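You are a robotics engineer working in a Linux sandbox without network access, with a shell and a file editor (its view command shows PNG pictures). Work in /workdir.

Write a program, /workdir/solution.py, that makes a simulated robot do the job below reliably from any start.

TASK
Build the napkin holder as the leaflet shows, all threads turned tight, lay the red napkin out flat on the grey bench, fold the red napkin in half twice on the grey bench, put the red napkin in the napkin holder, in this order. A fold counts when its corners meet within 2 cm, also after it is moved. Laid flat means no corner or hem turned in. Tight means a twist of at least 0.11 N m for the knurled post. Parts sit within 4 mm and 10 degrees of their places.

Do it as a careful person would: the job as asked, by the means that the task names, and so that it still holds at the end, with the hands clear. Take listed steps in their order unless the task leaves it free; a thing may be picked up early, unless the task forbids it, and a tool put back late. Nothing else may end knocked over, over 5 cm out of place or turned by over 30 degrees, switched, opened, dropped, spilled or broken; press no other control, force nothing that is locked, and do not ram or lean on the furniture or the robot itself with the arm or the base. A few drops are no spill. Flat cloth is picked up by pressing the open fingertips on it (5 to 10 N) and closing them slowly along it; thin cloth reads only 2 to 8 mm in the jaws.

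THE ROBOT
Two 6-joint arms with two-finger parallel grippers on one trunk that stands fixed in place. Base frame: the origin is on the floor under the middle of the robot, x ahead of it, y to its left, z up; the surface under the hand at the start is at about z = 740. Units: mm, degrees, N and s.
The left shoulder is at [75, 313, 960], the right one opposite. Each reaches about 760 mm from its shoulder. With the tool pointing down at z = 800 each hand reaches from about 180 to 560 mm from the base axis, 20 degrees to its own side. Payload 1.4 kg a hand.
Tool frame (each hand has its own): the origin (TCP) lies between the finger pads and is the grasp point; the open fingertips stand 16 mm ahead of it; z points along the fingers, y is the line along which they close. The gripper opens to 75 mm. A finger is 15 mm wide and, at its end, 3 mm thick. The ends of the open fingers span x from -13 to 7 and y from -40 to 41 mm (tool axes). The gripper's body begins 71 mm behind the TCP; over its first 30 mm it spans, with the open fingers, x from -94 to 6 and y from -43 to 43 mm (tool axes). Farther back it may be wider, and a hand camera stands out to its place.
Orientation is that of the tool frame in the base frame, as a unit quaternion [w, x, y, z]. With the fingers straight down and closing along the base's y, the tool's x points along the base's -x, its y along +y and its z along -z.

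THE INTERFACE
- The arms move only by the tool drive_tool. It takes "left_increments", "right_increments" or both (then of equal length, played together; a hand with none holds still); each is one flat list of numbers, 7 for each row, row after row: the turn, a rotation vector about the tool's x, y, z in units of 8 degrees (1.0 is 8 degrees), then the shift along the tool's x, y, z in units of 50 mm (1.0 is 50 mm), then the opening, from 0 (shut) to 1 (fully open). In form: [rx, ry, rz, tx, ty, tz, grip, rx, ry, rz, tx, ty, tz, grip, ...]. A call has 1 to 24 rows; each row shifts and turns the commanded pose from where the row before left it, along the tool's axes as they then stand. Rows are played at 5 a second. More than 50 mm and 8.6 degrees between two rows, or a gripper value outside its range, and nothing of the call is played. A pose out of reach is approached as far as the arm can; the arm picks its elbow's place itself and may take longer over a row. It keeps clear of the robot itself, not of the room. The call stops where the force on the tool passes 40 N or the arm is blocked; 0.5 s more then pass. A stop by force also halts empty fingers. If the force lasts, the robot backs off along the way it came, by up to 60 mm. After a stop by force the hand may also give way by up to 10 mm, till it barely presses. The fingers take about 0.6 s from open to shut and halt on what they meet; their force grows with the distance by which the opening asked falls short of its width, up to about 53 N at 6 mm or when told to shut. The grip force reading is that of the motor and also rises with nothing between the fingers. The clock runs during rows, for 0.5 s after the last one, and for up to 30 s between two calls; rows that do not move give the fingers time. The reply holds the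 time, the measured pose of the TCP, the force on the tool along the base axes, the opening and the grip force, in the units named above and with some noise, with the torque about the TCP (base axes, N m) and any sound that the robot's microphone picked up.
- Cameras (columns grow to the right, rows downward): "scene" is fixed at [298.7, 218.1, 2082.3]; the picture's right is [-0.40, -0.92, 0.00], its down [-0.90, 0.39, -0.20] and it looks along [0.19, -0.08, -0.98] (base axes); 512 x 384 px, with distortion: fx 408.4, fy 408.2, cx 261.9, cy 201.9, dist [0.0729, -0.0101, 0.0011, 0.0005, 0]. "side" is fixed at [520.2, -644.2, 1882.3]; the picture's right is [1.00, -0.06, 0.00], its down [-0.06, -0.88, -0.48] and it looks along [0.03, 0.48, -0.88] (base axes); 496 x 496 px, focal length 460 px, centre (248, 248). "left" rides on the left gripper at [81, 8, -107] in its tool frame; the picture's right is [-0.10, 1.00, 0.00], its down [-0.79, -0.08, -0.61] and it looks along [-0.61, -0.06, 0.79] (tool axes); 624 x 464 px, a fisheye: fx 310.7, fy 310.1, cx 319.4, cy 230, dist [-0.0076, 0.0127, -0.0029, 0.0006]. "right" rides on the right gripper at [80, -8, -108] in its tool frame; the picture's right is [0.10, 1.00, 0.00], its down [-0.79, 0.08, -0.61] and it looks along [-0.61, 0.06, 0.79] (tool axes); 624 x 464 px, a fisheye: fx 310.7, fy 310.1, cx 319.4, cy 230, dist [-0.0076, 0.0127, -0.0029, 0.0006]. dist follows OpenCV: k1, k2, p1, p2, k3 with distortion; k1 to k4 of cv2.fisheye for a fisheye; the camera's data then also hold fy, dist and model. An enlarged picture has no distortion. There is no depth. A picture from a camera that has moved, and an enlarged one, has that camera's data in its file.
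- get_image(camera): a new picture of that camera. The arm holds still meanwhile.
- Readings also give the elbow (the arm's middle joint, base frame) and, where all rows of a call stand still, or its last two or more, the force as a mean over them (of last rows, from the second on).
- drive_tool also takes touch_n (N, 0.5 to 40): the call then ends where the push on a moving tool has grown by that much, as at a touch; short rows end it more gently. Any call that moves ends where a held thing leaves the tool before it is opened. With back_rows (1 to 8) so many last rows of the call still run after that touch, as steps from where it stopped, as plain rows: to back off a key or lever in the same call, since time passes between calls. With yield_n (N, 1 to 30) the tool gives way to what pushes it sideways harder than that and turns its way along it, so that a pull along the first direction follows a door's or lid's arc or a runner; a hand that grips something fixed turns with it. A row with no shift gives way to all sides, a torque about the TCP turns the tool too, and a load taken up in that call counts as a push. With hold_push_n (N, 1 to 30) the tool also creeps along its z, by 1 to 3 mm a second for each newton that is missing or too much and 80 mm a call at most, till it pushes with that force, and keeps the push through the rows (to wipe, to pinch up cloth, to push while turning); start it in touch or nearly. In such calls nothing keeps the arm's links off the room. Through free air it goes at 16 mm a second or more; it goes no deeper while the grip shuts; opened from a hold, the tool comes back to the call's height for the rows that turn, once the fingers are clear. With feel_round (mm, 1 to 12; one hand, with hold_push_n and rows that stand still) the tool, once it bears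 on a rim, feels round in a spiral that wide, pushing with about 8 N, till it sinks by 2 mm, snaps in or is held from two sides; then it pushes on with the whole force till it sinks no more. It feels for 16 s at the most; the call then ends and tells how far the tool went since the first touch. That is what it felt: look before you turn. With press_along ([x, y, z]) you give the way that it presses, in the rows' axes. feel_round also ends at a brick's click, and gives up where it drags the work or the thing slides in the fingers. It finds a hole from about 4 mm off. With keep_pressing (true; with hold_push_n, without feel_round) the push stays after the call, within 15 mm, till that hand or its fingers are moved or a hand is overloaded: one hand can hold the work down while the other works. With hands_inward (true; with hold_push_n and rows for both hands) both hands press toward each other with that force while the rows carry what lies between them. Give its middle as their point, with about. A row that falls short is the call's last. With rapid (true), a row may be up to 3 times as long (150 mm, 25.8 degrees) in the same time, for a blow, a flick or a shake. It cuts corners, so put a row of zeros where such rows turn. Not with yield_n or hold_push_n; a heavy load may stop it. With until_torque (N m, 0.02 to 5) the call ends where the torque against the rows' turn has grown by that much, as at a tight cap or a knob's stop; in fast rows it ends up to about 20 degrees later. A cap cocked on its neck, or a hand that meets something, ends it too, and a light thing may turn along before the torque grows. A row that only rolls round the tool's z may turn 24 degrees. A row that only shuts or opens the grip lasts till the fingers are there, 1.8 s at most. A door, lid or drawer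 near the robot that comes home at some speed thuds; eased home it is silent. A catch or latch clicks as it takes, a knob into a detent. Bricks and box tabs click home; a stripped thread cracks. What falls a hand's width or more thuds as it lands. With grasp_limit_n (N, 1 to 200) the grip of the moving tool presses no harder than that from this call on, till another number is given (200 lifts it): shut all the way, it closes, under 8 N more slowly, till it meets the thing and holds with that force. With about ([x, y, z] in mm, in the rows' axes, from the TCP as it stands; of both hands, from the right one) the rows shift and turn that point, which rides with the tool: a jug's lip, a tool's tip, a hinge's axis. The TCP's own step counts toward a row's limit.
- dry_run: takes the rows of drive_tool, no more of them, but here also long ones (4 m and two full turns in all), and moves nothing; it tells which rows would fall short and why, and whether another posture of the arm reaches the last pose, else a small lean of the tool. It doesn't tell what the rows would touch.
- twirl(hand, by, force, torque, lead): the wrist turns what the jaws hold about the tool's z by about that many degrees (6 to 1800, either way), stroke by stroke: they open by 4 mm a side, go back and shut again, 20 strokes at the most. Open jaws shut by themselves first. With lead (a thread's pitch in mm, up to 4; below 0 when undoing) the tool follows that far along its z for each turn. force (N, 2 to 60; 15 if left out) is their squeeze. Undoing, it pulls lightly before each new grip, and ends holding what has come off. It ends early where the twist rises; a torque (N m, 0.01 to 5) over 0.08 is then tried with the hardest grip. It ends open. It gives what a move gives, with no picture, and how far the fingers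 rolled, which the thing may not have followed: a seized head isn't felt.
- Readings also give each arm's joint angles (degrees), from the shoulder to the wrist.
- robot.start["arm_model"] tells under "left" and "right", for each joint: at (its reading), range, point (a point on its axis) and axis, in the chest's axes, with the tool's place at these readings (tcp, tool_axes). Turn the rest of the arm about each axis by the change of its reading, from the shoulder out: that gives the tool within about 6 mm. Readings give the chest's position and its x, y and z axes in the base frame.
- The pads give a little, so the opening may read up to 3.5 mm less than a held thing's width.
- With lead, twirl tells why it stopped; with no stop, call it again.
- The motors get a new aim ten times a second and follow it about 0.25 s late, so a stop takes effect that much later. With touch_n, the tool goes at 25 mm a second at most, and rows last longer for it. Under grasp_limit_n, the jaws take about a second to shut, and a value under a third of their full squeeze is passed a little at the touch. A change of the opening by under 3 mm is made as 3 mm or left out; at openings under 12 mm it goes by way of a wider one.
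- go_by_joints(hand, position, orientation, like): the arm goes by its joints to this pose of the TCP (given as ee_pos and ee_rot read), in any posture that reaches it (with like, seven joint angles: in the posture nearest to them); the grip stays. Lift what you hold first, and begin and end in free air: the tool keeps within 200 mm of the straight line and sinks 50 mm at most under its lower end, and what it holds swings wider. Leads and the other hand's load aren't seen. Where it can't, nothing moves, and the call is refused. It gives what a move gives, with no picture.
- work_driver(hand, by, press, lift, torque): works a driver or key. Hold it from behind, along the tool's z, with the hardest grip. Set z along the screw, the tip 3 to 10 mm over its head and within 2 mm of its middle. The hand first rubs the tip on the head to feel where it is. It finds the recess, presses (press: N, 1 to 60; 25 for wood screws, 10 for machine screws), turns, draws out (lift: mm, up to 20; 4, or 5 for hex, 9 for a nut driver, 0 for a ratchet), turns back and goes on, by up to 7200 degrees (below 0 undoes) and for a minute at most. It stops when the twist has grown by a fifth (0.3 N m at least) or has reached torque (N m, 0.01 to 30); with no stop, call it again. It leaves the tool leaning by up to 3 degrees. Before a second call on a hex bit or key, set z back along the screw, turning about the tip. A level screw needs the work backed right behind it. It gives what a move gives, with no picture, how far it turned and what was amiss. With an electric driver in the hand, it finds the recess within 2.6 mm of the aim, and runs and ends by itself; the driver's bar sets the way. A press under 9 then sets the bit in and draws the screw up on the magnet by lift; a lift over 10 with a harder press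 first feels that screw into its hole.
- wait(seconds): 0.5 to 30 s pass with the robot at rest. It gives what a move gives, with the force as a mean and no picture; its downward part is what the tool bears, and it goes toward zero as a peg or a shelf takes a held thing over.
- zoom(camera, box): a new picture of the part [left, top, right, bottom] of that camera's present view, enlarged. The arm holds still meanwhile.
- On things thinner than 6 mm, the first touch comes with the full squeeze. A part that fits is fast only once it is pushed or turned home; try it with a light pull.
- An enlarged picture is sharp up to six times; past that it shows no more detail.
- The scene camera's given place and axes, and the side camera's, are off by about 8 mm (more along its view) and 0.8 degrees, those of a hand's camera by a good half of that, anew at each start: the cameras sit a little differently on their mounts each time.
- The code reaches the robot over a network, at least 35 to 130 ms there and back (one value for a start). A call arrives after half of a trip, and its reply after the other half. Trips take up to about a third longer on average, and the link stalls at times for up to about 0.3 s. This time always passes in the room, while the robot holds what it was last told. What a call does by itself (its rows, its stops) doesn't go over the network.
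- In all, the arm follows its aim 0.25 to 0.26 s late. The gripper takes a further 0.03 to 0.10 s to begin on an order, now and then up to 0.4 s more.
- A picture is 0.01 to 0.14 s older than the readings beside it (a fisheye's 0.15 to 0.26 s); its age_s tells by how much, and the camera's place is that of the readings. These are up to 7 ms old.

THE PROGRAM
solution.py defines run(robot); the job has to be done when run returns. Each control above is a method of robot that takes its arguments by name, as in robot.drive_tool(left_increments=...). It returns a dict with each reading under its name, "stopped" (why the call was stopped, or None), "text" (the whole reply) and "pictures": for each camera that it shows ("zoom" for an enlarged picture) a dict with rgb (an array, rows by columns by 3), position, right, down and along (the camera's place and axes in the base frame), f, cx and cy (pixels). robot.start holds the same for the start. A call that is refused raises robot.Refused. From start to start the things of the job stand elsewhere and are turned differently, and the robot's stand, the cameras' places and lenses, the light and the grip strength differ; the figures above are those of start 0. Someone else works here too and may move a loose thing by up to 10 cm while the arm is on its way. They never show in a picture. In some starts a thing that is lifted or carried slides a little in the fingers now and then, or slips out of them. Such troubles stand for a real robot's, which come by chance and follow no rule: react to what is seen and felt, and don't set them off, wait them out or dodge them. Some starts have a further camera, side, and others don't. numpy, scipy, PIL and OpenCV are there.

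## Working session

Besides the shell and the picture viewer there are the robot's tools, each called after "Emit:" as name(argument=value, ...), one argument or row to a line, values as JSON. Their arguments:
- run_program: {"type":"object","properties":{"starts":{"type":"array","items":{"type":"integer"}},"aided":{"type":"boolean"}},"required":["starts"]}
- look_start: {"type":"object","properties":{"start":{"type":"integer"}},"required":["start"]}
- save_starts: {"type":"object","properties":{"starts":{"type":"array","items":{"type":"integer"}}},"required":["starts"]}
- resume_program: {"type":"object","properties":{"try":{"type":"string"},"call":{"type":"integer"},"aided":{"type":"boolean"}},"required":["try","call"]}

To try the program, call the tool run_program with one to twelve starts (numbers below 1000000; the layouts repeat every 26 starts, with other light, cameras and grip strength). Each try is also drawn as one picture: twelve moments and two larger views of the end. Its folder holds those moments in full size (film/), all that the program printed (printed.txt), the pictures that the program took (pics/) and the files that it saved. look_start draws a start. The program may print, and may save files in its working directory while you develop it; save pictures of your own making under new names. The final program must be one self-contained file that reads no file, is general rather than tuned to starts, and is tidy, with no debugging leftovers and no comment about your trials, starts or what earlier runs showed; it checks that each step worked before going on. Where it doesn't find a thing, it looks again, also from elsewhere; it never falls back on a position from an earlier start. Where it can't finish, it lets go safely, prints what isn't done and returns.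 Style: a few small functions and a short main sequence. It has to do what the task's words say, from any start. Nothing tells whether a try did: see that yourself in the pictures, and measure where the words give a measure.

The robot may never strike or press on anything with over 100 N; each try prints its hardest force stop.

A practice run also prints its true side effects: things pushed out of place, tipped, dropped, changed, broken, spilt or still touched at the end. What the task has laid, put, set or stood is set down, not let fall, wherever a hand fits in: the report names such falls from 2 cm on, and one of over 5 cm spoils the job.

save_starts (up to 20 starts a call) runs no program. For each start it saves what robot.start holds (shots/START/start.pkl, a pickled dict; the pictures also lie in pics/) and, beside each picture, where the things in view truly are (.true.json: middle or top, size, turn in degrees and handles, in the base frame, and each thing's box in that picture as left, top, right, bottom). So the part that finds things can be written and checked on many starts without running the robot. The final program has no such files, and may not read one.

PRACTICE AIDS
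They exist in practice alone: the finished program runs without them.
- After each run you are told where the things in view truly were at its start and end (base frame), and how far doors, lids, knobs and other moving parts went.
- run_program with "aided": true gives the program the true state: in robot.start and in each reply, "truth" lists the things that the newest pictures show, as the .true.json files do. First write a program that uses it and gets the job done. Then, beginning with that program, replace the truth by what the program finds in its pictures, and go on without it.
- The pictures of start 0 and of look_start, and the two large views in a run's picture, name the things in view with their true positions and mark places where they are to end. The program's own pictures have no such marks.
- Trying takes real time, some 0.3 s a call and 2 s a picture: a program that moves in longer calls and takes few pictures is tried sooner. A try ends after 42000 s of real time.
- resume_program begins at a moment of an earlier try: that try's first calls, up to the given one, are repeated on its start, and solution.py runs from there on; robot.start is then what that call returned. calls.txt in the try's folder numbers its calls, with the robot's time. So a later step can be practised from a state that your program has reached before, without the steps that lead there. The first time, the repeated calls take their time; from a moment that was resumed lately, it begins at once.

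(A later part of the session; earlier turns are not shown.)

```bash
cd /workdir && cat src/a_vision.py src/a_zshapes.py src/c_plan.py
```

```text
# ---------------------------------------------------------------- fitting shapes to pictures

class Solid:
    """A convex piece of a thing. `look` names the colour that sets it off; with None it only hides."""

    def __init__(self, points, look=None, hides=True):
        self.points, self.look, self.hides = np.asarray(points, float), look, hides

    def placed(self, t, look=None):
        return Solid(carry(t, self.points), look, self.hides)

    def outline(self):
        """Ends of the silhouette's edges as seen from the origin, and their outward normals."""
        rays = unit(self.points)
        axis = unit(rays.mean(0))
        for _ in range(30):
            if (rays @ axis).min() > 0.08:
                break
            axis = unit(axis + 0.1 * rays[(rays @ axis).argmin()])
        flat = rays @ frame((0, 0, 0), axis, np.eye(3)[np.abs(axis).argmin()])[:3, :3]
        order = cv2.convexHull(np.float32(1000 * flat[:, :2] / flat[:, 2:]), returnPoints=False)[:, 0]
        start, end = self.points[order], self.points[np.roll(order, -1)]
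        return start, end, unit(np.cross(end, start))


def box(x, y, z):
    return np.array(list(itertools.product(x, y, z)), float)


def rod(a, b, radius, sides=20):
    a, b = np.asarray(a, float), np.asarray(b, float)
    axes = frame(a, b - a, np.eye(3)[np.abs(b - a).argmin()])[:3, :2]
    angles = np.linspace(0, 2 * np.pi, sides, endpoint=False)
    ring = radius * 1.008 * np.c_[np.cos(angles), np.sin(angles)] @ axes.T
    return np.r_[a + ring, b + ring]


def tone(view, look):
    """A picture that is high where the given look is."""
    if look not in view.tones:
        r, g, b = np.log(cv2.GaussianBlur(view.rgb.astype(np.float32), (0, 0), 0.7) + 20).transpose(2, 0, 1)
        colour = 1.3 * np.hypot(r - g, g - b)
        view.tones[look] = {"wood": colour, "metal": -colour, "dark": -(r + g + b) / 4 - colour, "teal": (g + b) / 2 - r}[look]
    return view.tones[look]


class Unknown:
    """A pose to be estimated: a guess and its uncertainty along and about its own axes."""

    def __init__(self, guess, mm, degrees):
        self.guess = guess
        self.spread = np.maximum(np.r_[np.broadcast_to(mm, 3), np.broadcast_to(degrees, 3)], 1e-3)
        self.step = np.zeros(6)

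    @property
    def value(self):
        return self.guess @ twist(self.step * self.spread)


def resolve(chain):
    out = np.eye(4)
    for link in chain:
        out = out @ (link.value if isinstance(link, Unknown) else link)
    return out


class Sight:
    """A shape in a picture. The camera's pose and the shape's are products of poses and Unknowns."""

    def __init__(self, view, camera, body, solids, screens=()):
        self.view, self.camera, self.body, self.solids, self.screens = view, camera, body, solids, screens

    def relation(self):
        return inv(resolve(self.camera)) @ resolve(self.body)

    def contour(self, spacing):
        """Points of the unhidden silhouette in the camera's frame, with tangents, normals and looks."""
        to_camera = inv(resolve(self.camera))
        solids = [s.placed(to_camera @ resolve(self.body), s.look) for s in self.solids]
        solids += [s.placed(to_camera @ resolve(chain)) for chain, shape in self.screens for s in shape]
        solids = [s for s in solids if s.points[:, 2].max() > 5]
        outlines = [s.outline() for s in solids]
        found = [np.zeros((0, 11))]
        for index, (solid, (start, end, normal)) in enumerate(zip(solids, outlines)):
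            if solid.look:
                ends = np.cumsum(norm(unit(end) - unit(start))) * self.view.focal[0]
                marks = np.arange(0.5 * spacing, ends[-1], max(spacing, ends[-1] / 400))
                place = np.interp(marks, np.r_[0, ends], np.arange(len(ends) + 1))
                k = place.astype(int)
                points = start[k] + (end[k] - start[k]) * (place - k)[:, None]
                found.append(np.c_[points, unit(end[k] - start[k]), normal[k], np.full((len(k), 2), [index, LOOKS.index(solid.look)])])
        found = np.concatenate(found)
        keep = self.view.inside(self.view.pixels(found[:, :3]), 4)
        for index, (solid, (_, _, normal)) in enumerate(zip(solids, outlines)):
            if solid.hides:
                gap = (unit(found[:, :3]) @ normal.T).max(1)
                keep &= (found[:, 9] == index) | (gap > (1.5 if solid.look else 3.0) / self.view.focal[0])
        found = found[keep]
        return found[:, :3], found[:, 3:6], found[:, 6:9], found[:, 10].astype(int)

    def search(self, reach):
        """Look for each silhouette point's edge within `reach` pixels of where it is expected."""
        points, tangents, normals, looks = self.contour(4.0)
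        self.expected = len(points)
        steps = np.arange(-np.ceil(reach) - 2, np.ceil(reach) + 2.5)
        rays = unit(points)[:, None] + normals[:, None] * steps[:, None] / self.view.focal[0]
        pixels = self.view.pixels(rays)
        profile = np.zeros(rays.shape[:2])
        for look in set(looks):
            profile[looks == look] = sample(tone(self.view, LOOKS[look]), pixels[looks == look])
        drop = (profile[:, :-2] - profile[:, 2:]) * self.view.inside(pixels[:, 1:-1])
        peak = (drop[:, 1:-1] >= drop[:, :-2]) & (drop[:, 1:-1] > drop[:, 2:]) & (drop[:, 1:-1] > 0.05)
        score = peak * np.sqrt(np.clip(drop[:, 1:-1], 0, 0.4)) * (1 - 0.5 * (steps[2:-2] / (reach + 1)) ** 2)
        good = np.flatnonzero(score.max(1, initial=0) > 0)
        k = score[good].argmax(1) + 1
        a, b, c = (drop[good, k + i] for i in (-1, 0, 1))
        offset = steps[k + 1] + 0.5 * (a - c) / (a - 2 * b + c - 1e-9)
        self.rays = unit(unit(points[good]) + normals[good] * offset[:, None] / self.view.focal[0])
        back = inv(self.relation())
        self.points, self.tangents = carry(back, points[good]), tangents[good] @ back[:3, :3].T
        self.pixel_size = norm(points[good]) / self.view.focal[0]
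        self.noise = np.hypot(0.5, 0.25 / self.pixel_size)

    def misses(self):
        """Distances in pixels from the found edges to the shape's outline."""
        t = self.relation()
        normals = unit(np.cross(self.tangents @ t[:3, :3].T, carry(t, self.points)))
        return (normals * self.rays).sum(1) * self.view.focal[0]

    def matched(self):
        return int((np.abs(self.misses()) < 2.5 * self.noise).sum())


LOOKS = ("wood", "metal", "dark", "teal")


def fit(sights, unknowns, reaches):
    """Move the Unknowns till the outlines lie on the pictures' edges; returns the share that do."""
    for reach in reaches:
        for sight in sights:
            sight.search(reach)
        noise = np.concatenate([s.noise for s in sights])
        for _ in range(3):
            misses = np.concatenate([s.misses() for s in sights])
            slopes = []
            for unknown, axis in itertools.product(unknowns, range(6)):
                unknown.step[axis] += 0.01
                slopes.append((np.concatenate([s.misses() for s in sights]) - misses) / 0.01)
                unknown.step[axis] -= 0.01
            scale = np.hypot(1.5 * noise, 0.3 * reach)
            weight = 1 / (1 + (misses / scale) ** 2) ** 2 / (2 * scale) ** 2
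            slopes, steps = np.array(slopes), np.concatenate([u.step for u in unknowns])
            spread = np.linalg.inv((slopes * weight) @ slopes.T + np.eye(len(steps)))
            steps -= spread @ ((slopes * weight) @ misses + steps)
            for i, unknown in enumerate(unknowns):
                own = slice(6 * i, 6 * i + 6)
                unknown.step, unknown.covariance = steps[own], spread[own, own] * np.outer(unknown.spread, unknown.spread)
    return sum(s.matched() for s in sights) / max(20, sum(s.expected for s in sights))


def trace(sights, name):
    pass


# ---------------------------------------------------------------- shapes

FINGER_TIP = np.array([[6.0, 0.3, 16], [-5.7, 0.3, 16], [6.0, 2.8, 16], [-5.7, 2.8, 16], [6.55, 0.3, 12.1], [6.55, 3.2, 12.1],
                       [6.56, 0.3, -11.3], [6.56, 7.4, -11.3], [-26.8, 0.3, -11.3]])
FINGER_ROOT = np.r_[FINGER_TIP[-3:], [[6.7, 5.1, -53], [6.7, 24.8, -53], [-52.4, 5.1, -44.1]]]


def gripper(width, look=None):
    """The hand as its own camera sees it."""
    fingers = [Solid((part + [0, width / 2, 0]) * [1, s, 1], look) for s in (1, -1) for part in (FINGER_TIP, FINGER_ROOT)]
    return fingers + [Solid(box((-60, 10), (-width / 2 - 32, width / 2 + 32), (-100, -52)))]


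BENCH_SIZE = np.array([790.0, 1190.0])
HOLDER_HALF, HOLDER_TOP = 142.0, 12.0
BOARD_HALF, BOARD_TOP = np.array([75.0, 150.0]), 9.0
SOCKET_X, SOCKET_Y, SOCKET_TOP = 131.0, 81.0, 25.0
STUD_X, STUD_Y, STUD_TOP = 60.0, 131.0, 22.0
SLOT_Y, SLOT_TOP = -130.5, 25.0

HOLDER = ([Solid(box((-HOLDER_HALF, HOLDER_HALF), (-HOLDER_HALF, HOLDER_HALF), (4, HOLDER_TOP)), "wood", hides=False),
           Solid(box((-39, 39), (SLOT_Y - 6, SLOT_Y + 6), (HOLDER_TOP, SLOT_TOP)), "dark")]
          + [Solid(rod((x, y, HOLDER_TOP), (x, y, SOCKET_TOP), 8, 8))
             for x in (-SOCKET_X, SOCKET_X) for y in (-SOCKET_Y, SOCKET_Y)])
STUDS = [Solid(np.r_[rod((x, STUD_Y, HOLDER_TOP), (x, STUD_Y, STUD_TOP - 1), 3), rod((x, STUD_Y, STUD_TOP - 1), (x, STUD_Y, STUD_TOP), 2)], "metal")
         for x in (-STUD_X, STUD_X)]
BOARD = [Solid(box((-BOARD_HALF[0], BOARD_HALF[0]), (-BOARD_HALF[1], BOARD_HALF[1]), (0, BOARD_TOP)), "wood", hides=False)]
BOARD += [Solid(rod((x, y, BOARD_TOP), (x, y, 31), 9, 8)) for x in (-35, 35) for y in (-22, 140)]
BOARD += [Solid(box((-24, 24), (-135, -121), (BOARD_TOP, 22)))]


class Block:
    """An obstacle: a box about a pose, grown by a radius."""

    def __init__(self, centre, half, radius=0.0):
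        self.back, self.half, self.radius = inv(centre), np.asarray(half, float), radius
        self.centre, self.reach = at(centre), norm(self.half) + radius

    def distance(self, points):
        over = np.abs(carry(self.back, points)) - self.half
        return norm(np.maximum(over, 0)) + np.minimum(over.max(-1), 0) - self.radius


def capsule(a, b, radius):
    a, b = np.asarray(a, float), np.asarray(b, float)
    return Block(frame((a + b) / 2, b - a, np.eye(3)[np.abs(b - a).argmin()]), (0, 0, norm(b - a) / 2), radius)


@functools.lru_cache(64)
def hand_balls(width):
    """Balls (centre, radius) that cover the hand and wrist, in the tool's frame."""
    balls = []
    for z, low, thick in ((14, -5, 3), (7, -9, 4.5), (0, -14, 5.5), (-10, -22, 7.5), (-20, -30, 11.5),
                          (-32, -40, 16), (-46, -56, 22), (-60, -92, 25)):
        radius = thick / 2
        for x in np.linspace(low + radius, 7 - radius, int((7 - low) / max(thick, 7)) + 2):
            balls += [(x, s * (width / 2 + radius), z, radius) for s in (1, -1)]
    balls += [(x, y, -84, 17) for x in (-76, -44, -12) for y in (-30, 0, 30)]
    balls += [(-44, 0, z, 34) for z in (-115, -145)] + [(-44, 0, -180, 46), (-44, 0, -225, 50)]
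    balls += [(x, 0, -120, 10) for x in (10, 30, 50, 70)] + [(90, 0, -118, 28)]
    return np.array(balls)


# ---------------------------------------------------------------- the room, and ways through it

TRUNK = [Block(shift(0, 0, 822), (148, 420, 22)), Block(shift(0, 0, 1000), (0, 0, 600), 45)]
TRUNK += [Block(shift(60, y, 900), (0, 0, 80), 68) for y in (-300, 300)]


class Room:
    """What is known of the bench and the things on it."""

    def __init__(self, robot):
        self.rig = Rig(robot)
        self.bench = self.holder = self.board = None
        self.parts, self.heap, self.clutter = [], [], []

    def fixtures(self):
        """The trunk and bench, and walls that may stand beside and behind the bench."""
        x, y = BENCH_SIZE / 2
        return TRUNK + [Block(self.bench @ shift(z=-200), (x, y, 200)),
                        Block(self.bench @ shift(y=y + 215), (2000, 200, 2000)),
                        Block(self.bench @ shift(x=x + 200), (200, 2000, 2000))]

    def obstacles(self, without=()):
        blocks = self.fixtures() + self.heap + self.clutter
        if self.holder is not None:
            blocks += [Block(self.holder, (HOLDER_HALF, HOLDER_HALF, HOLDER_TOP)), Block(self.board, (*BOARD_HALF, BOARD_TOP))]
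            blocks += [capsule(*carry(self.board, [(x, y, 5), (x, y, 24)]), 8) for x in (-35, 35) for y in (-22, 140)]
            blocks += [capsule(*carry(self.holder, [(x, y, 5), (x, y, SOCKET_TOP - 6)]), 7)
                       for x in (-SOCKET_X, SOCKET_X) for y in (-SOCKET_Y, SOCKET_Y)]
            blocks += [Block(self.holder @ shift(y=SLOT_Y), (39, 6, SLOT_TOP)), Block(self.board @ shift(y=-128), (24, 7, 22))]
            blocks += [Block(self.holder @ shift(x, STUD_Y), (0, 0, STUD_TOP - 3), 3) for x in (-STUD_X, STUD_X)]
            blocks += [Block(self.board @ shift(x, -75), (0, 0, 16), 3) for x in (-41, 41)]
        for part in self.parts:
            if part not in without and part.pose is not None:
                blocks += part.blocks()
        return blocks

    def clearance(self, hand, tools, width=None, without=(), other=None, load=True):
        """For each tool pose, the least distance from the hand and its load to anything else."""
        tools = np.asarray(tools).reshape(-1, 4, 4)
        balls = hand_balls(hand.opening if width is None else width)
        if hand.part is not None and load:
            balls = np.r_[balls, place_balls(hand.grasp, hand.part.balls)]
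        points = np.einsum("nij,kj->nki", tools[:, :3, :3], balls[:, :3]) + tools[:, None, :3, 3]
        least = np.full(len(tools), 200.0)
        for block in self.obstacles([*without, hand.part]):
            near = norm(tools[:, :3, 3] - block.centre) < block.reach + 340
            if near.any():
                least[near] = np.minimum(least[near], (block.distance(points[near]) - balls[:, 3]).min(1))
        partner = self.rig.other(hand)
        if other is not False:
            theirs = arm_balls(partner, partner.aim if other is None else other) + [0, 0, 0, 20]
            theirs = theirs[theirs[:, 3] > 29]
            least = np.minimum(least, (norm(points[:, balls[:, 3] > 9, None] - theirs[:, :3])
                                       - balls[balls[:, 3] > 9, 3:] - theirs[:, 3]).min((1, 2)))
        return least


def place_balls(poses, balls):
    """Balls carried by one or many poses."""
    centres = balls[:, :3] @ np.swapaxes(poses[..., :3, :3], -1, -2) + poses[..., None, :3, 3]
    return np.concatenate([centres, np.broadcast_to(balls[:, 3:], (*centres.shape[:-1], 1))], -1)


def ball_gap(a, b):
    """The least distance from one or many sets of balls to another."""
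    return (norm(a[..., None, :3] - b[:, :3]) - a[..., None, 3] - b[:, 3]).min((-1, -2))


def arm_balls(hand, tool, width=None):
    upper, fore, wrist, _ = arm_frames(hand.side, hand.joints(tool))
    links = np.r_[np.linspace(at(upper), at(fore), 5), np.linspace(at(fore), at(wrist), 5)]
    return np.r_[place_balls(tool, hand_balls(hand.opening if width is None else width)), np.c_[links, np.full(10, 64.0)]]


def route(room, hand, goal, margin=12.0):
    """A free way through the air to the goal, as poses."""
    start = hand.aim
    ends = room.clearance(hand, [start, goal])
    best, best_gap = None, -np.inf
    aside, chance = hand.side * 110 * Y + 40 * Z, np.random.default_rng(0)
    ways = [(0, 0, 0), (50 * Z, 50 * Z, 0), (0, 90 * Z, 0), (90 * Z, 0, 0), (110 * Z, 110 * Z, 0), (0, aside, 0), (aside, 0, 0), (aside, aside, 0),
            (-80 * start[:3, 2], 0, 0), (0, -80 * goal[:3, 2], 0), (-80 * start[:3, 2], -80 * goal[:3, 2], 0), (60 * Z, 60 * Z, 1), (0, 0, 1)]
    ways += [(chance.normal(aside / 3, 60) * (i % 3 != 0), chance.normal(aside / 3, 60) * (i % 3 != 1), i % 2) for i in range(90)]
    for leave, arrive, by_home in ways:
        stops = [moved(start, leave), *[rest_pose(hand)] * by_home, moved(goal, arrive)]
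        if np.any(hand.slack(stops) < np.minimum(0.5, hand.slack([start, *[start] * by_home, goal]) - 0.1)):
            continue
        path = hand.line(stops[0]) if np.any(leave) else []
        for a, b in zip(stops, stops[1:]):
            path += hand.arc(b, a)
        path += hand.line(goal, start=stops[-1]) if np.any(arrive) else []
        dense = [blend(a, b, share) for a, b in zip([start] + path, path) for share in (0.5, 1.0)]
        gone = np.array([[apart(p, end)[0] for end in (start, goal)] for p in dense])
        wanted = np.minimum(margin, (ends - 2 + 0.15 * gone).min(1))
        gap = (room.clearance(hand, dense) - wanted).min()
        if gap > best_gap:
            best, best_gap = path, gap
        if gap >= 0:
            break
    if best_gap < -8:
        raise Failed(f"no free way for the {hand.name} hand to {at(goal).round()}")
    return best


def travel(room, hand, goal, opening=None):
    for _ in range(3):
        path = route(room, hand, goal)
        if not hand.follow(path + path[-1:], opening):
            length, angle = apart(hand.pose, goal)
            if length < 9 and angle < 2.2:
                return
            hand.command = hand.read.copy()
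    raise Failed(f"the {hand.name} hand is blocked")


def rest_pose(hand):
    return shift(290, 340 * hand.side, 960) @ DOWN


def rest(room, *hands):
    for hand in hands:
        if apart(hand.aim, rest_pose(hand))[0] > 15:
            travel(room, hand, rest_pose(hand))


def park_pose(hand):
    return shift(190, 470 * hand.side, 980) @ turn(Z, 30 * hand.side) @ DOWN


def park(room, *hands):
    """Move hands out of the scene camera's way."""
    for hand in hands:
        if apart(hand.aim, park_pose(hand))[0] > 15:
            travel(room, hand, park_pose(hand))


def attitudes(tilts=(0, 15, 30, 45), step=15):
    """Tool orientations that lean from straight down by the given angles."""
    leans = [np.eye(4)] * (0 in tilts) + [turn(turn(Z, a)[:3, 0], t) for t in tilts if t for a in range(0, 360, 30)]
    return np.array([lean @ turn(Z, yaw) @ DOWN for lean in leans for yaw in range(0, 360, step)])


ATTITUDES = attitudes((0, 15, 30, 45, 60, 75))


def lookouts(room, hand, point, distances, lowest=850.0, gaze=(-0.3, 0, 1)):
    """Free, reachable tool poses whose camera has the point in the open part of its picture."""
    tools = np.concatenate([ATTITUDES] * len(distances))
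    sight = np.repeat(distances, len(ATTITUDES))[:, None] * unit(gaze) + at(hand.mount)
    tools[:, :3, 3] = point - np.einsum("nij,nj->ni", tools[:, :3, :3], sight)
    tools = tools[(hand.slack(tools) > 5) & (tools[:, 2, 3] > lowest)]
    return tools[room.clearance(hand, tools, JAW_SPAN if hand.part is None else None) > 25] if len(tools) else tools


def gaze_of(hand, tools, point):
    return unit(point - (tools @ hand.mount)[..., :3, 3])


def look_at(room, hand, point, distance, along=-Z, lowest=850.0):
    """Move a hand's camera so that it sees the point along about the given direction."""
    for stretch in (1.0, 1.3, 1.7, 2.3):
        tools = lookouts(room, hand, point, [distance * stretch], lowest)
        if len(tools):
            effort = np.abs(hand.joints(tools) - hand.joints(hand.aim)).sum(1)
            travel(room, hand, tools[np.argmax(gaze_of(hand, tools, point) @ unit(along) - effort / 1500)])
            return hand.picture()
    raise Failed(f"the {hand.name} hand cannot look at {point.round()}")
```

```bash
cd /workdir && cat src/d_survey.py src/e_parts.py
```

```text
# ---------------------------------------------------------------- finding the bench and boards, and calibrating

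WIDE_SEARCH, NEAR_SEARCH, FINE_SEARCH = (50, 35, 25, 18, 12, 8, 5, 3, 2), (16, 11, 8, 5, 3, 2), (6, 4, 3, 2)


class Plan:
    """A picture redrawn as seen from straight above, for one height."""

    def __init__(self, view, z, low, high, cell):
        self.low, self.cell = np.array(low[:2], float), cell
        self.points = np.dstack(np.meshgrid(np.arange(low[0], high[0], cell), np.arange(low[1], high[1], cell), [z], indexing="ij"))
        pixels = view.project(self.points)
        self.seen = view.inside(pixels)
        self.rgb = sample(view.rgb, pixels)
        self.logs = np.log(cv2.GaussianBlur(self.rgb.astype(np.float32), (0, 0), 0.8) + 20)

    def cells(self, points):
        return (np.asarray(points)[..., :2] - self.low) / self.cell

    def place(self, cells):
        return self.low + np.asarray(cells) * self.cell


def best_rectangle(plan, score, half, band, yaws):
    """The flat pose of the rectangle that has the highest scores just inside and the lowest just outside."""
    span = int((norm(half) + band) / plan.cell) + 1
    grid = np.dstack(np.mgrid[-span:span + 1, -span:span + 1]) * plan.cell
    best = (-np.inf, None)
    for yaw in yaws:
        over = (np.abs(grid @ turn(Z, yaw)[:2, :2]) - half).max(-1)
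        kernel = np.float32(-np.sign(over) * (np.abs(over) < band))
        match = cv2.filter2D(np.float32(score * plan.seen), -1, kernel, borderType=cv2.BORDER_CONSTANT)
        cell = np.unravel_index(match.argmax(), match.shape)
        if match[cell] > best[0]:
            best = (match[cell], flat_pose(*plan.place(cell), yaw))
    return best[1]


def within(points, centre, half):
    return (np.abs(carry(inv(centre), points)[..., :2]) < half).all(-1)


def find_bench(view):
    """The bench is a cooler grey than the walls and the floor."""
    plan = Plan(view, BENCH_Z, (-300, -1400), (1400, 1000), 10.0)
    light, warmth = plan.logs.mean(-1), plan.logs[..., 0] - plan.logs[..., 2]
    plain = plan.seen & (light > np.median(light[plan.seen]) - 0.45) & (np.abs(warmth - np.median(warmth[plan.seen])) < 0.2)
    around = ndimage.uniform_filter(warmth * plain, 21) / np.maximum(ndimage.uniform_filter(1.0 * plain, 21), 1e-3)
    return best_rectangle(plan, np.clip(around - warmth, -0.03, 0.03) * plain, BENCH_SIZE / 2, 50, range(-60, 61, 3))


def bench_colours(plan, bench):
    """Redness, yellowness and lightness, relative to the bench's grey."""
    logs = plan.logs - np.median(plan.logs[plan.seen & within(plan.points, bench, BENCH_SIZE / 2)], axis=0)
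    return logs[..., 0] - logs[..., 1], logs[..., 1] - logs[..., 2], logs.mean(-1)


def own_hand(view, camera):
    """The looking hand, as a screen that hides things."""
    return [(camera[:1], gripper(view.width))] if view.hand else []


def oriented(view, guess, turns, mark, look):
    """Of the turns of a board that look alike, the one with its mark where the picture has it."""
    options = [guess @ turn(Z, a) for a in turns]
    scores = [np.sort(sample(tone(view, look), view.project(carry(t, mark))[None])[0])[-len(mark) // 3:].mean() for t in options]
    return options[int(np.argmax(scores))]


SLOT_MARK = box(np.linspace(-30, 30, 7), (SLOT_Y - 3, SLOT_Y, SLOT_Y + 3), (SLOT_TOP - 2,))
STAND_MARK = box(np.linspace(-30, 30, 7), (-132, -128, -124), (25, 35, 45))


def find_boards(room):
    """For the holder and the parts board, how well the scene camera shows it, and its pose."""
    view = room.rig.overview()
    plan = Plan(view, BENCH_Z + 8, (-200, -1100), (1000, 900), 5.0)
    red, yellow, _ = bench_colours(plan, room.bench)
    wood = (yellow > 0.2) & (red > 0.05) & (red < 1.3 * yellow) & within(plan.points, room.bench, BENCH_SIZE / 2)
    holder = best_rectangle(plan, wood, np.full(2, HOLDER_HALF), 40, range(0, 90, 2))
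    board = best_rectangle(plan, wood & ~within(plan.points, holder, HOLDER_HALF + 20), BOARD_HALF, 40, range(0, 180, 2))
    found = []
    for guess, shape, turns, mark, look in ((holder, HOLDER, (0, 90, 180, 270), SLOT_MARK, "dark"), (board, BOARD, (0, 180), STAND_MARK, "teal")):
        near = room.rig.zoom(view, carry(guess, shape[0].points * 1.2))
        place = Unknown(oriented(near, guess, turns, mark, look), (8, 8, 0), (0, 0, 3))
        camera = Unknown(near.pose, (0, 0, 15), 0)
        sight = Sight(near, [camera], [place], shape)
        found.append((fit([sight], [place, camera], WIDE_SEARCH[3:]), place.value))
        trace(sight, f"{found[-1][0]:.2f}")
    return found


def calibrate_mount(hand, views):
    """Find how the camera sits on the hand from the fingers' outlines."""
    mount = Unknown(hand.mount, 4.0, 0.3)
    if fit([Sight(v, [mount], [], gripper(v.width, "dark")) for v in views], [mount], WIDE_SEARCH[1:]) < 0.5:
        raise Failed(f"the {hand.name} camera does not show the fingers")
    hand.mount = mount.value


class Calibration:
    """Joint offsets of both arms, the scene camera's pose and the boards' places, from sightings of the boards."""

    def __init__(self, room):
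        self.room, self.sightings = room, []
        self.guesses = (room.holder, room.board, room.rig.scene_pose)
        self.x = np.zeros(30)
        self.spread = np.r_[[0.7, 0.9, 0.9, 4, 3, 3, 18, 14, 8] * 2, [25, 25, 3] * 2, [6, 6, 9, 0.6, 0.6, 0.6]]

    def add(self, view, name, reaches=WIDE_SEARCH):
        hand, shape = view.hand, {"holder": HOLDER, "board": BOARD}[name]
        camera = Unknown(view.tool if hand else view.pose, 15 if hand else 25, 4 if hand else 1.5)
        chain = [camera, hand.mount] if hand else [camera]
        sight = Sight(view, chain, [getattr(self.room, name)], shape, own_hand(view, chain))
        share = fit([sight], [camera], reaches)
        trace(sight, f"{name} {share:.2f}")
        if share < (0.8 if hand else 0.6):
            return False
        slop = np.diag(np.square([0.8] * 3 + [0.15] * 3 if hand else [0.3] * 3 + [0.02] * 3))
        self.sightings.append((hand, hand and inverse(hand.side, hand.read), name, inv(getattr(self.room, name)) @ camera.value,
                               np.linalg.inv(np.linalg.cholesky(camera.covariance + slop))))
        self.solve()
        return True

    def add_scene(self):
        rig = self.room.rig
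        for name in ("holder", "board"):
            self.add(rig.zoom(rig.overview(), carry(getattr(self.room, name), box((-170, 170), (-170, 170), (0,)))), name, WIDE_SEARCH[2:])

    def unpack(self, x):
        x = x * self.spread
        arms = {hand: (x[9 * i:9 * i + 6], x[9 * i + 6:9 * i + 9]) for i, hand in enumerate(self.room.rig.hands)}
        boards = {name: self.guesses[i] @ flat_pose(*x[18 + 3 * i:21 + 3 * i], z=0) for i, name in enumerate(("holder", "board"))}
        return arms, boards, self.guesses[2] @ twist(x[24:])

    def errors(self, x):
        arms, boards, scene = self.unpack(x)
        out = [x]
        for hand, joints, name, seen, weight in self.sightings:
            camera = moved(forward(hand.side, joints + arms[hand][0]), arms[hand][1]) if hand else scene
            error = weight @ untwist(inv(boards[name] @ seen) @ camera)
            out.append(error / (1 + error @ error / 25) ** 0.25)
        return np.concatenate(out)

    def solve(self):
        self.x = least_squares(self.errors, self.x, method="lm", xtol=1e-3, ftol=1e-3).x
        arms, boards, self.room.rig.scene_pose = self.unpack(self.x)
        self.room.holder, self.room.board = boards["holder"], boards["board"]
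        for hand, (offsets, base) in arms.items():
            hand.offsets, hand.base = offsets, base


def varied_lookouts(room, hand, point, distances, count):
    """Poses that see the point from above, with joint angles as unlike each other as can be."""
    tools = lookouts(room, hand, point, distances, 880)
    steep = -gaze_of(hand, tools, point)[:, 2] if len(tools) else np.zeros(0)
    tools = tools[steep > min(0.75, steep.max(initial=0) - 0.1)]
    joints, chosen = hand.joints(tools) * [2, 1, 1, 1, 1, 0.5], []
    gaps = np.full(len(tools), np.inf)
    while len(chosen) < min(count, len(tools)):
        chosen.append(int(gaps.argmax()) if chosen else int(norm(joints - joints.mean(0)).argmin()))
        gaps = np.minimum(gaps, norm(joints - joints[chosen[-1]]))
    return tools[sorted(chosen, key=lambda i: joints[i, 5])]


def survey(room):
    """Find the bench, the holder and the parts board, and calibrate arms and cameras on them."""
    rig = room.rig
    room.bench = find_bench(View(rig.robot.start["pictures"]["scene"]))
    found = []
    for inward in (False, True):
        for hand in rig.hands:
            travel(room, hand, shift(240, 130 * hand.side, 990) @ turn(Z, -25 * hand.side) @ DOWN if inward else park_pose(hand), JAW_SPAN)
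        found.append(find_boards(room))
        shares, places = zip(*(max(options, key=lambda option: option[0]) for options in zip(*found)))
        if min(shares) > 0.85:
            break
    room.holder, room.board = places
    calibration = Calibration(room)
    for hand, own, far in ((rig.right, "holder", "board"), (rig.left, "board", "holder")):
        views = [look_at(room, hand, at(getattr(room, own)), 380, lowest=900)]
        for opening in (40, JAW_SPAN):
            hand.jaws(opening)
            views.append(hand.picture())
        calibrate_mount(hand, views)
        good = 0
        for name, distances, count in ((own, (300, 400), 6), (far, (450, 560), 2)):
            for tool in varied_lookouts(room, hand, at(getattr(room, name)), distances, count):
                with contextlib.suppress(Failed):
                    travel(room, hand, tool)
                good += calibration.add(hand.picture(), name, WIDE_SEARCH if good < 3 else NEAR_SEARCH)
        if good < 3:
            raise Failed(f"the {hand.name} camera does not show the boards")
        park(room, hand)
    calibration.add_scene()


# ---------------------------------------------------------------- the parts

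def grips_along(place, width, spins=(0,), leans=(0,), depth=4.0):
    """(Tool pose, width, depth) of grips across a rod or edge that runs along the place's y, `depth` ahead of the TCP."""
    return [(place @ turn(Y, spin) @ turn(X, lean) @ turn(Z, yaw) @ DOWN @ shift(z=-depth), width, depth)
            for spin in spins for lean in leans for yaw in (90, -90)]


class Kind:
    """A sort of part. Its frame has its foot at the origin and z up as it stands in the holder."""

    def __init__(self, name, solids, hulls, grips, last_grips, turns, rests, mouth):
        self.name, self.solids, self.hulls, self.rests, self.mouth = name, solids, hulls, rests, mouth
        self.look, self.points = solids[0].look, np.concatenate([s.points for s in solids])
        self.middle = (self.points.min(0) + self.points.max(0)) / 2
        self.balls = np.array([[*carry(centre, p), max(radius, 3)] for centre, half, radius in hulls
                               for p in box(*(np.linspace(-h, h, int(h / 6) + 1 + (h > 3)) * (h > 3) for h in half))])
        grips = last_grips + [(grip, width, depth) for grip, width, depth in grips if ball_gap(
            place_balls(grip, hand_balls(width)), self.balls + np.outer(self.balls[:, 3] > width / 2 + 2, (0, 0, 0, 4))) > -1.5]
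        self.grips, self.widths, self.depths = (np.array(column) for column in zip(*grips))
        self.last = len(last_grips)
        self.turns = np.array([turn(Z, a) for a in turns])


def post_kind():
    solids = [Solid(rod((0, 0, 0), (0, 0, 42), 7.8), "dark"), Solid(rod((0, 0, 42), (0, 0, 55.8), 12.3), "dark")]
    hulls = [(shift(z=24), (0, 0, 16), 8), (shift(z=49), (0, 0, 0), 13)]
    spins = range(0, 360, 15)
    grips = [g for z, depth in ((10, 9), (18, 9), (26, 9), (13, 13), (24, 13))
             for g in grips_along(shift(z=z) @ turn(X, 90), 15.6, range(0, 360, 10), (0, 15, -15, 30, -30, 45, -45), depth)]
    grips += grips_along(shift(z=48) @ turn(X, 90), 24.8, spins, (0, -20, 20, -40), 10)
    last = [(shift(z=52) @ turn(Z, a) @ DOWN, 24.8, 0) for a in spins]
    rests = [shift(z=13) @ turn(Y, 85) @ shift(z=-28), shift(z=2), shift(z=58) @ turn(Y, 180)]
    return Kind("post", solids, hulls, grips, last, spins, rests, STUD_TOP - HOLDER_TOP)


def rail_kind():
    bend = np.radians(np.linspace(0, 90, 5))
    half = np.r_[[[0, SOCKET_Y, 0]], np.c_[0 * bend, SOCKET_Y - 14 + 14 * np.cos(bend), 42 + 14 * np.sin(bend)]]
    wire = np.r_[half, half[::-1] * [1, -1, 1]]
    solids = [Solid(rod(a, b, 2.9, 10), "dark") for a, b in zip(wire, wire[1:])]
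    hulls = [(shift(z=56), (0, 76, 0), 3)] + [(shift(y=y, z=27), (0, 0, 24), 3) for y in (-SOCKET_Y, SOCKET_Y)]
    grips = [g for y in (-52, 52) for g in grips_along(shift(y=y, z=56), 6, (0, 20, -20, 40, -40), (0, 20, -20, 35, -35, 50, -50))]
    grips += [g for y in (-52, 52) for g in grips_along(shift(y=y, z=56), 6, (90, -90, 70, -70, 110, -110), (0, 20, -20, 35, -35), 13)]
    last = grips_along(shift(z=56), 6, (0, 12, -12, 24, -24, 36, -36), (0, 15, -15, 30, -30))
    rests = [shift(z=3) @ turn(Y, 90) @ shift(z=-28)]
    return Kind("rail", solids, hulls, grips, last, (0, 180), rests, SOCKET_TOP - HOLDER_TOP)


def plate_kind():
    solids = [Solid(box((-2, 2), (-35, 35), (0, 40)), "teal")]
    hulls = [(shift(z=20), (0, 33, 18), 2)]
    grips = [g for s in (1, -1) for g in grips_along(shift(y=25 * s, z=32), 4, (0,), np.array((0, 15, 30, 45, 60, 75)) * -s, 10)]
    grips += [g for y in (-24, 24) for g in grips_along(shift(y=y, z=20), 40, (90, -90), (0, 15, -15, 30, -30), 14)]
    last = [g for y in (0, 8, -8) for g in grips_along(shift(y=y, z=30), 4, (0,), (0, 15, -15, 30, -30, 45, -45), 6)]
    rests = [shift(z=2) @ turn(Y, 90) @ shift(z=-20)]
    return Kind("name plate", solids, hulls, grips, last, (0, 180), rests, SLOT_TOP - HOLDER_TOP)


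POST, RAIL, PLATE = post_kind(), rail_kind(), plate_kind()


class Part:
    """One part: where it is, and its seat in the holder's frame."""

    def __init__(self, kind, seat, where=None):
        self.kind, self.seat, self.pose, self.balls = kind, seat, where, kind.balls
        self.fast = False

    def blocks(self):
        return [Block(self.pose @ centre, half, radius) for centre, half, radius in self.kind.hulls]

    @property
    def middle(self):
        return carry(self.pose, self.kind.middle)


def list_parts(room):
    """The parts in the leaflet's order; rails and plate stand in their places on the board."""
    posts = [Part(POST, shift(x, STUD_Y, HOLDER_TOP)) for x in (-STUD_X, STUD_X)]
    rails = [Part(RAIL, shift(s * SOCKET_X, 0, HOLDER_TOP), room.board @ shift(35 * s, 59, BOARD_TOP)) for s in (1, -1)]
    plate = Part(PLATE, shift(0, SLOT_Y, HOLDER_TOP) @ turn(Z, 90), room.board @ shift(0, -128, BOARD_TOP) @ turn(Z, 90))
    room.parts = posts + rails + [plate]


# ---------------------------------------------------------------- finding the parts and what else is on the bench

def shaded(plan, view, balls):
    """The cells of a plan that balls hide from the camera."""
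    mask, camera = np.zeros(plan.seen.shape, np.uint8), at(view.pose)
    for ball in balls[balls[:, 2] < camera[2] - 30]:
        scale = (plan.points[0, 0, 2] - camera[2]) / (ball[2] - camera[2])
        row, column = plan.cells(camera + (ball[:3] - camera) * scale)
        cv2.circle(mask, (int(column), int(row)), int((ball[3] * 1.15 + 3) * scale / plan.cell), 1, -1)
    return mask > 0


def bench_plan(room, view, z, cell):
    """A plan of the bench top, in which what the arms hide counts as unseen."""
    corners = carry(room.bench, box(*np.outer(BENCH_SIZE / 2, (-1, 1)), (0,)))
    shown = view.on_level(box((0, view.size[0] - 1), (0, view.size[1] - 1), (0,))[:, :2], z) if view.hand is None else corners
    plan = Plan(view, z, np.maximum(corners.min(0), shown.min(0)), np.minimum(corners.max(0), shown.max(0)), cell)
    arms = np.concatenate([arm_balls(hand, hand.pose) for hand in room.rig.hands if hand is not view.hand])
    plan.seen &= within(plan.points, room.bench, BENCH_SIZE / 2 - 4) & ~shaded(plan, view, arms)
    return plan


def disc(radius):
    return cv2.getStructuringElement(cv2.MORPH_ELLIPSE, (2 * int(radius) + 1,) * 2)


def heap_blocks(plan, mask, height):
    """Boxes round the large patches of a mask."""
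    mask = cv2.morphologyEx(cv2.morphologyEx(np.uint8(mask), cv2.MORPH_CLOSE, disc(16 / plan.cell)), cv2.MORPH_OPEN, disc(20 / plan.cell))
    blocks = []
    for contour in cv2.findContours(mask, cv2.RETR_EXTERNAL, cv2.CHAIN_APPROX_SIMPLE)[0]:
        if cv2.contourArea(contour) * plan.cell ** 2 > 6000:
            middle, size, angle = cv2.minAreaRect(np.float32(plan.place(contour[:, 0, ::-1])))
            blocks.append(Block(flat_pose(*middle, angle), (*(np.array(size) / 2 - 25), height - 30), 30))
    return blocks


def find_clutter(room):
    """Note the napkin's heap and whatever else stands on the bench as obstacles."""
    plan = bench_plan(room, room.rig.overview(), BENCH_Z, 5.0)
    room.grey = np.median(plan.logs[plan.seen], 0)
    red, yellow, light = bench_colours(plan, room.bench)
    rough = ndimage.maximum_filter(light, 3) - ndimage.minimum_filter(light, 3)
    free = ndimage.binary_erosion(plan.seen, iterations=4) & ~within(plan.points, room.holder, HOLDER_HALF + 15)
    free &= ~within(plan.points, room.board, BOARD_HALF + 15)
    napkin, teal = free & (red > 0.3) & (red > 1.8 * yellow), free & (red < -0.2)
    others = free & ((np.hypot(red, yellow) > 0.2) | (rough > 0.22)) & ~ndimage.binary_dilation(napkin | teal, iterations=5)
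    room.heap = heap_blocks(plan, napkin, 60)
    room.clutter = heap_blocks(plan, teal, 90) + heap_blocks(plan, others, 280)


def template(kind, lying, ray, cell):
    """Weights that are positive on a part's outline as seen along a ray, and negative just round it."""
    span = int((np.ptp(kind.points, axis=0).max() / 2 + 30) / cell)
    mask = np.zeros((2 * span + 1,) * 2, np.uint8)
    for solid in kind.solids:
        points = carry(lying, solid.points)
        flat = points[:, :2] - np.outer(points[:, 2] - 10, ray[:2] / ray[2])
        cv2.fillConvexPoly(mask, cv2.convexHull(np.int32(16 * (flat[:, ::-1] / cell + span))), 1, shift=4)
    band = cv2.dilate(mask, disc(9 / cell)) - cv2.dilate(mask, disc(2 / cell))
    return np.float32(mask / mask.sum() - band / band.sum())


def spots(room, part, view):
    """The likeliest poses of a part that lies loose in a picture."""
    kind, plan = part.kind, bench_plan(room, view, BENCH_Z + 12, 1.5)
    logs = plan.logs - room.grey
    red = logs[..., 0] - logs[..., 1]
    score = np.clip(-red / 0.25, 0, 1) if kind.look == "teal" else np.clip(-3 * logs.mean(-1) - 1.5, 0, 1) * (np.abs(red) < 0.25)
    known = [place_balls(p.pose, p.balls) for p in room.parts if p is not part and p.pose is not None and p.kind.look == kind.look]
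    slot = place_balls(room.holder, np.c_[SLOT_MARK, np.full(len(SLOT_MARK), 10)])
    score = np.where(shaded(plan, view, np.concatenate([slot] + known)), 0.3, score) * plan.seen
    ways = [(turn(Z, yaw) @ rest, 0.7 if i else 1) for i, rest in enumerate(kind.rests) for yaw in range(0, 1 if i else 360, 8)]
    ray = view.pose[:3, 2] if view.hand else unit(plan.points.mean((0, 1)) - at(view.pose))
    matches = np.array([weight * cv2.filter2D(np.float32(score), -1, template(kind, lying, ray, plan.cell), borderType=cv2.BORDER_CONSTANT)
                        for lying, weight in ways])
    best = matches.max(0)
    peaks = np.argwhere((best == ndimage.maximum_filter(best, 21)) & (best > 0.4))
    return [flat_pose(*plan.place(cell), 0) @ ways[matches[:, cell[0], cell[1]].argmax()][0]
            for cell in sorted(peaks, key=lambda cell: -best[tuple(cell)])[:3]]


def bedded(room, kind, where):
    """The pose near a given one in which a loose part rests on the bench and the boards."""
    skin = np.concatenate([np.linspace(*np.split(s.points, 2), 12) for s in kind.solids]).reshape(-1, 3)
    middle, axis = carry(where, kind.middle), np.cross(where[:3, 2], Z)
    best = (np.inf, None)
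    for angle in range(-24, 25) if norm(axis) > 0.5 else [0]:
        tilted = pose(middle) @ turn(axis, angle) @ pose(-middle) @ where
        points = carry(tilted, skin)
        floor = BENCH_Z + BOARD_TOP * within(points, room.board, BOARD_HALF) + HOLDER_TOP * within(points, room.holder, HOLDER_HALF)
        lift = (floor - points[:, 2]).max()
        if lift < best[0]:
            best = (lift, moved(tilted, lift * Z))
    return best[1]


def screens(room, view, camera, but):
    """What may hide a part from a camera: the hands, the boards' fittings and the other parts."""
    out = [([room.holder], HOLDER[1:]), ([room.board], BOARD[1:])] + own_hand(view, camera)
    out += [([hand.pose], gripper(hand.width)) for hand in room.rig.hands if view.hand and hand is not view.hand]
    out += [([p.pose], p.kind.solids) for p in room.parts if p is not but and p.pose is not None]
    far = norm(but.middle - at(view.pose)) + 20
    return [(chain, [s for s in solids if norm(carry(resolve(chain), s.points) - at(view.pose)).min() < far]) for chain, solids in out]


def enlarge(room, view, part, margin):
    kind = part.kind
    return room.rig.zoom(view, carry(part.pose, kind.points + margin * np.sign(kind.points - kind.middle)), 104 if view.hand else 86)


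def measure(room, part, view, mm, degrees, axes=np.eye(4)):
    """Correct a part's pose, doubtful by so much along and about the axes, from a picture; tells whether it was seen."""
    near, middle = enlarge(room, view, part, 2 * np.max(mm) + 3), pose(part.middle, axes)
    guess = Unknown(middle, mm, degrees)
    camera = [view.tool, view.hand.mount] if view.hand else [view.pose]
    sight = Sight(near, camera, [guess, inv(middle) @ part.pose], part.kind.solids, screens(room, near, camera, part))
    reach = 2 * np.max(mm) * near.focal[0] / norm(part.middle - at(view.pose))
    share = fit([sight], [guess], np.geomspace(np.clip(reach, 6, 90), 2, 10))
    trace(sight, f"{part.kind.name} {share:.2f}")
    if share > 0.6:
        part.pose = resolve(sight.body)
    return share > 0.6


def search(room, part):
    """Find a loose part: first round where it was, then all over the bench, last with the hands' cameras."""
    rig, last = room.rig, room.board if part.pose is None else part.pose
    tiles = carry(room.bench, box((-200, 160), (380, 0, -380), (0,)))
    for by_hand, centre in itertools.product((False, True), [at(last), *tiles]):
        part.pose = None
        if by_hand:
            view = whole = look_at(room, rig.left if centre[1] > 0 else rig.right, centre * [1, 1, 0] + BENCH_Z * Z, 330)
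        else:
            park(room, *rig.hands)
            whole = rig.overview()
            view = rig.zoom(whole, centre * [1, 1, 0] + box((-250, 250), (-250, 250), (BENCH_Z,)))
        for guess in spots(room, part, view):
            part.pose = bedded(room, part.kind, guess)
            if measure(room, part, whole, (5, 5, 2), (5, 5, 12)):
                part.pose = bedded(room, part.kind, part.pose)
                return
    part.pose = None
    raise Failed(f"a {part.kind.name} is nowhere to be seen")
```

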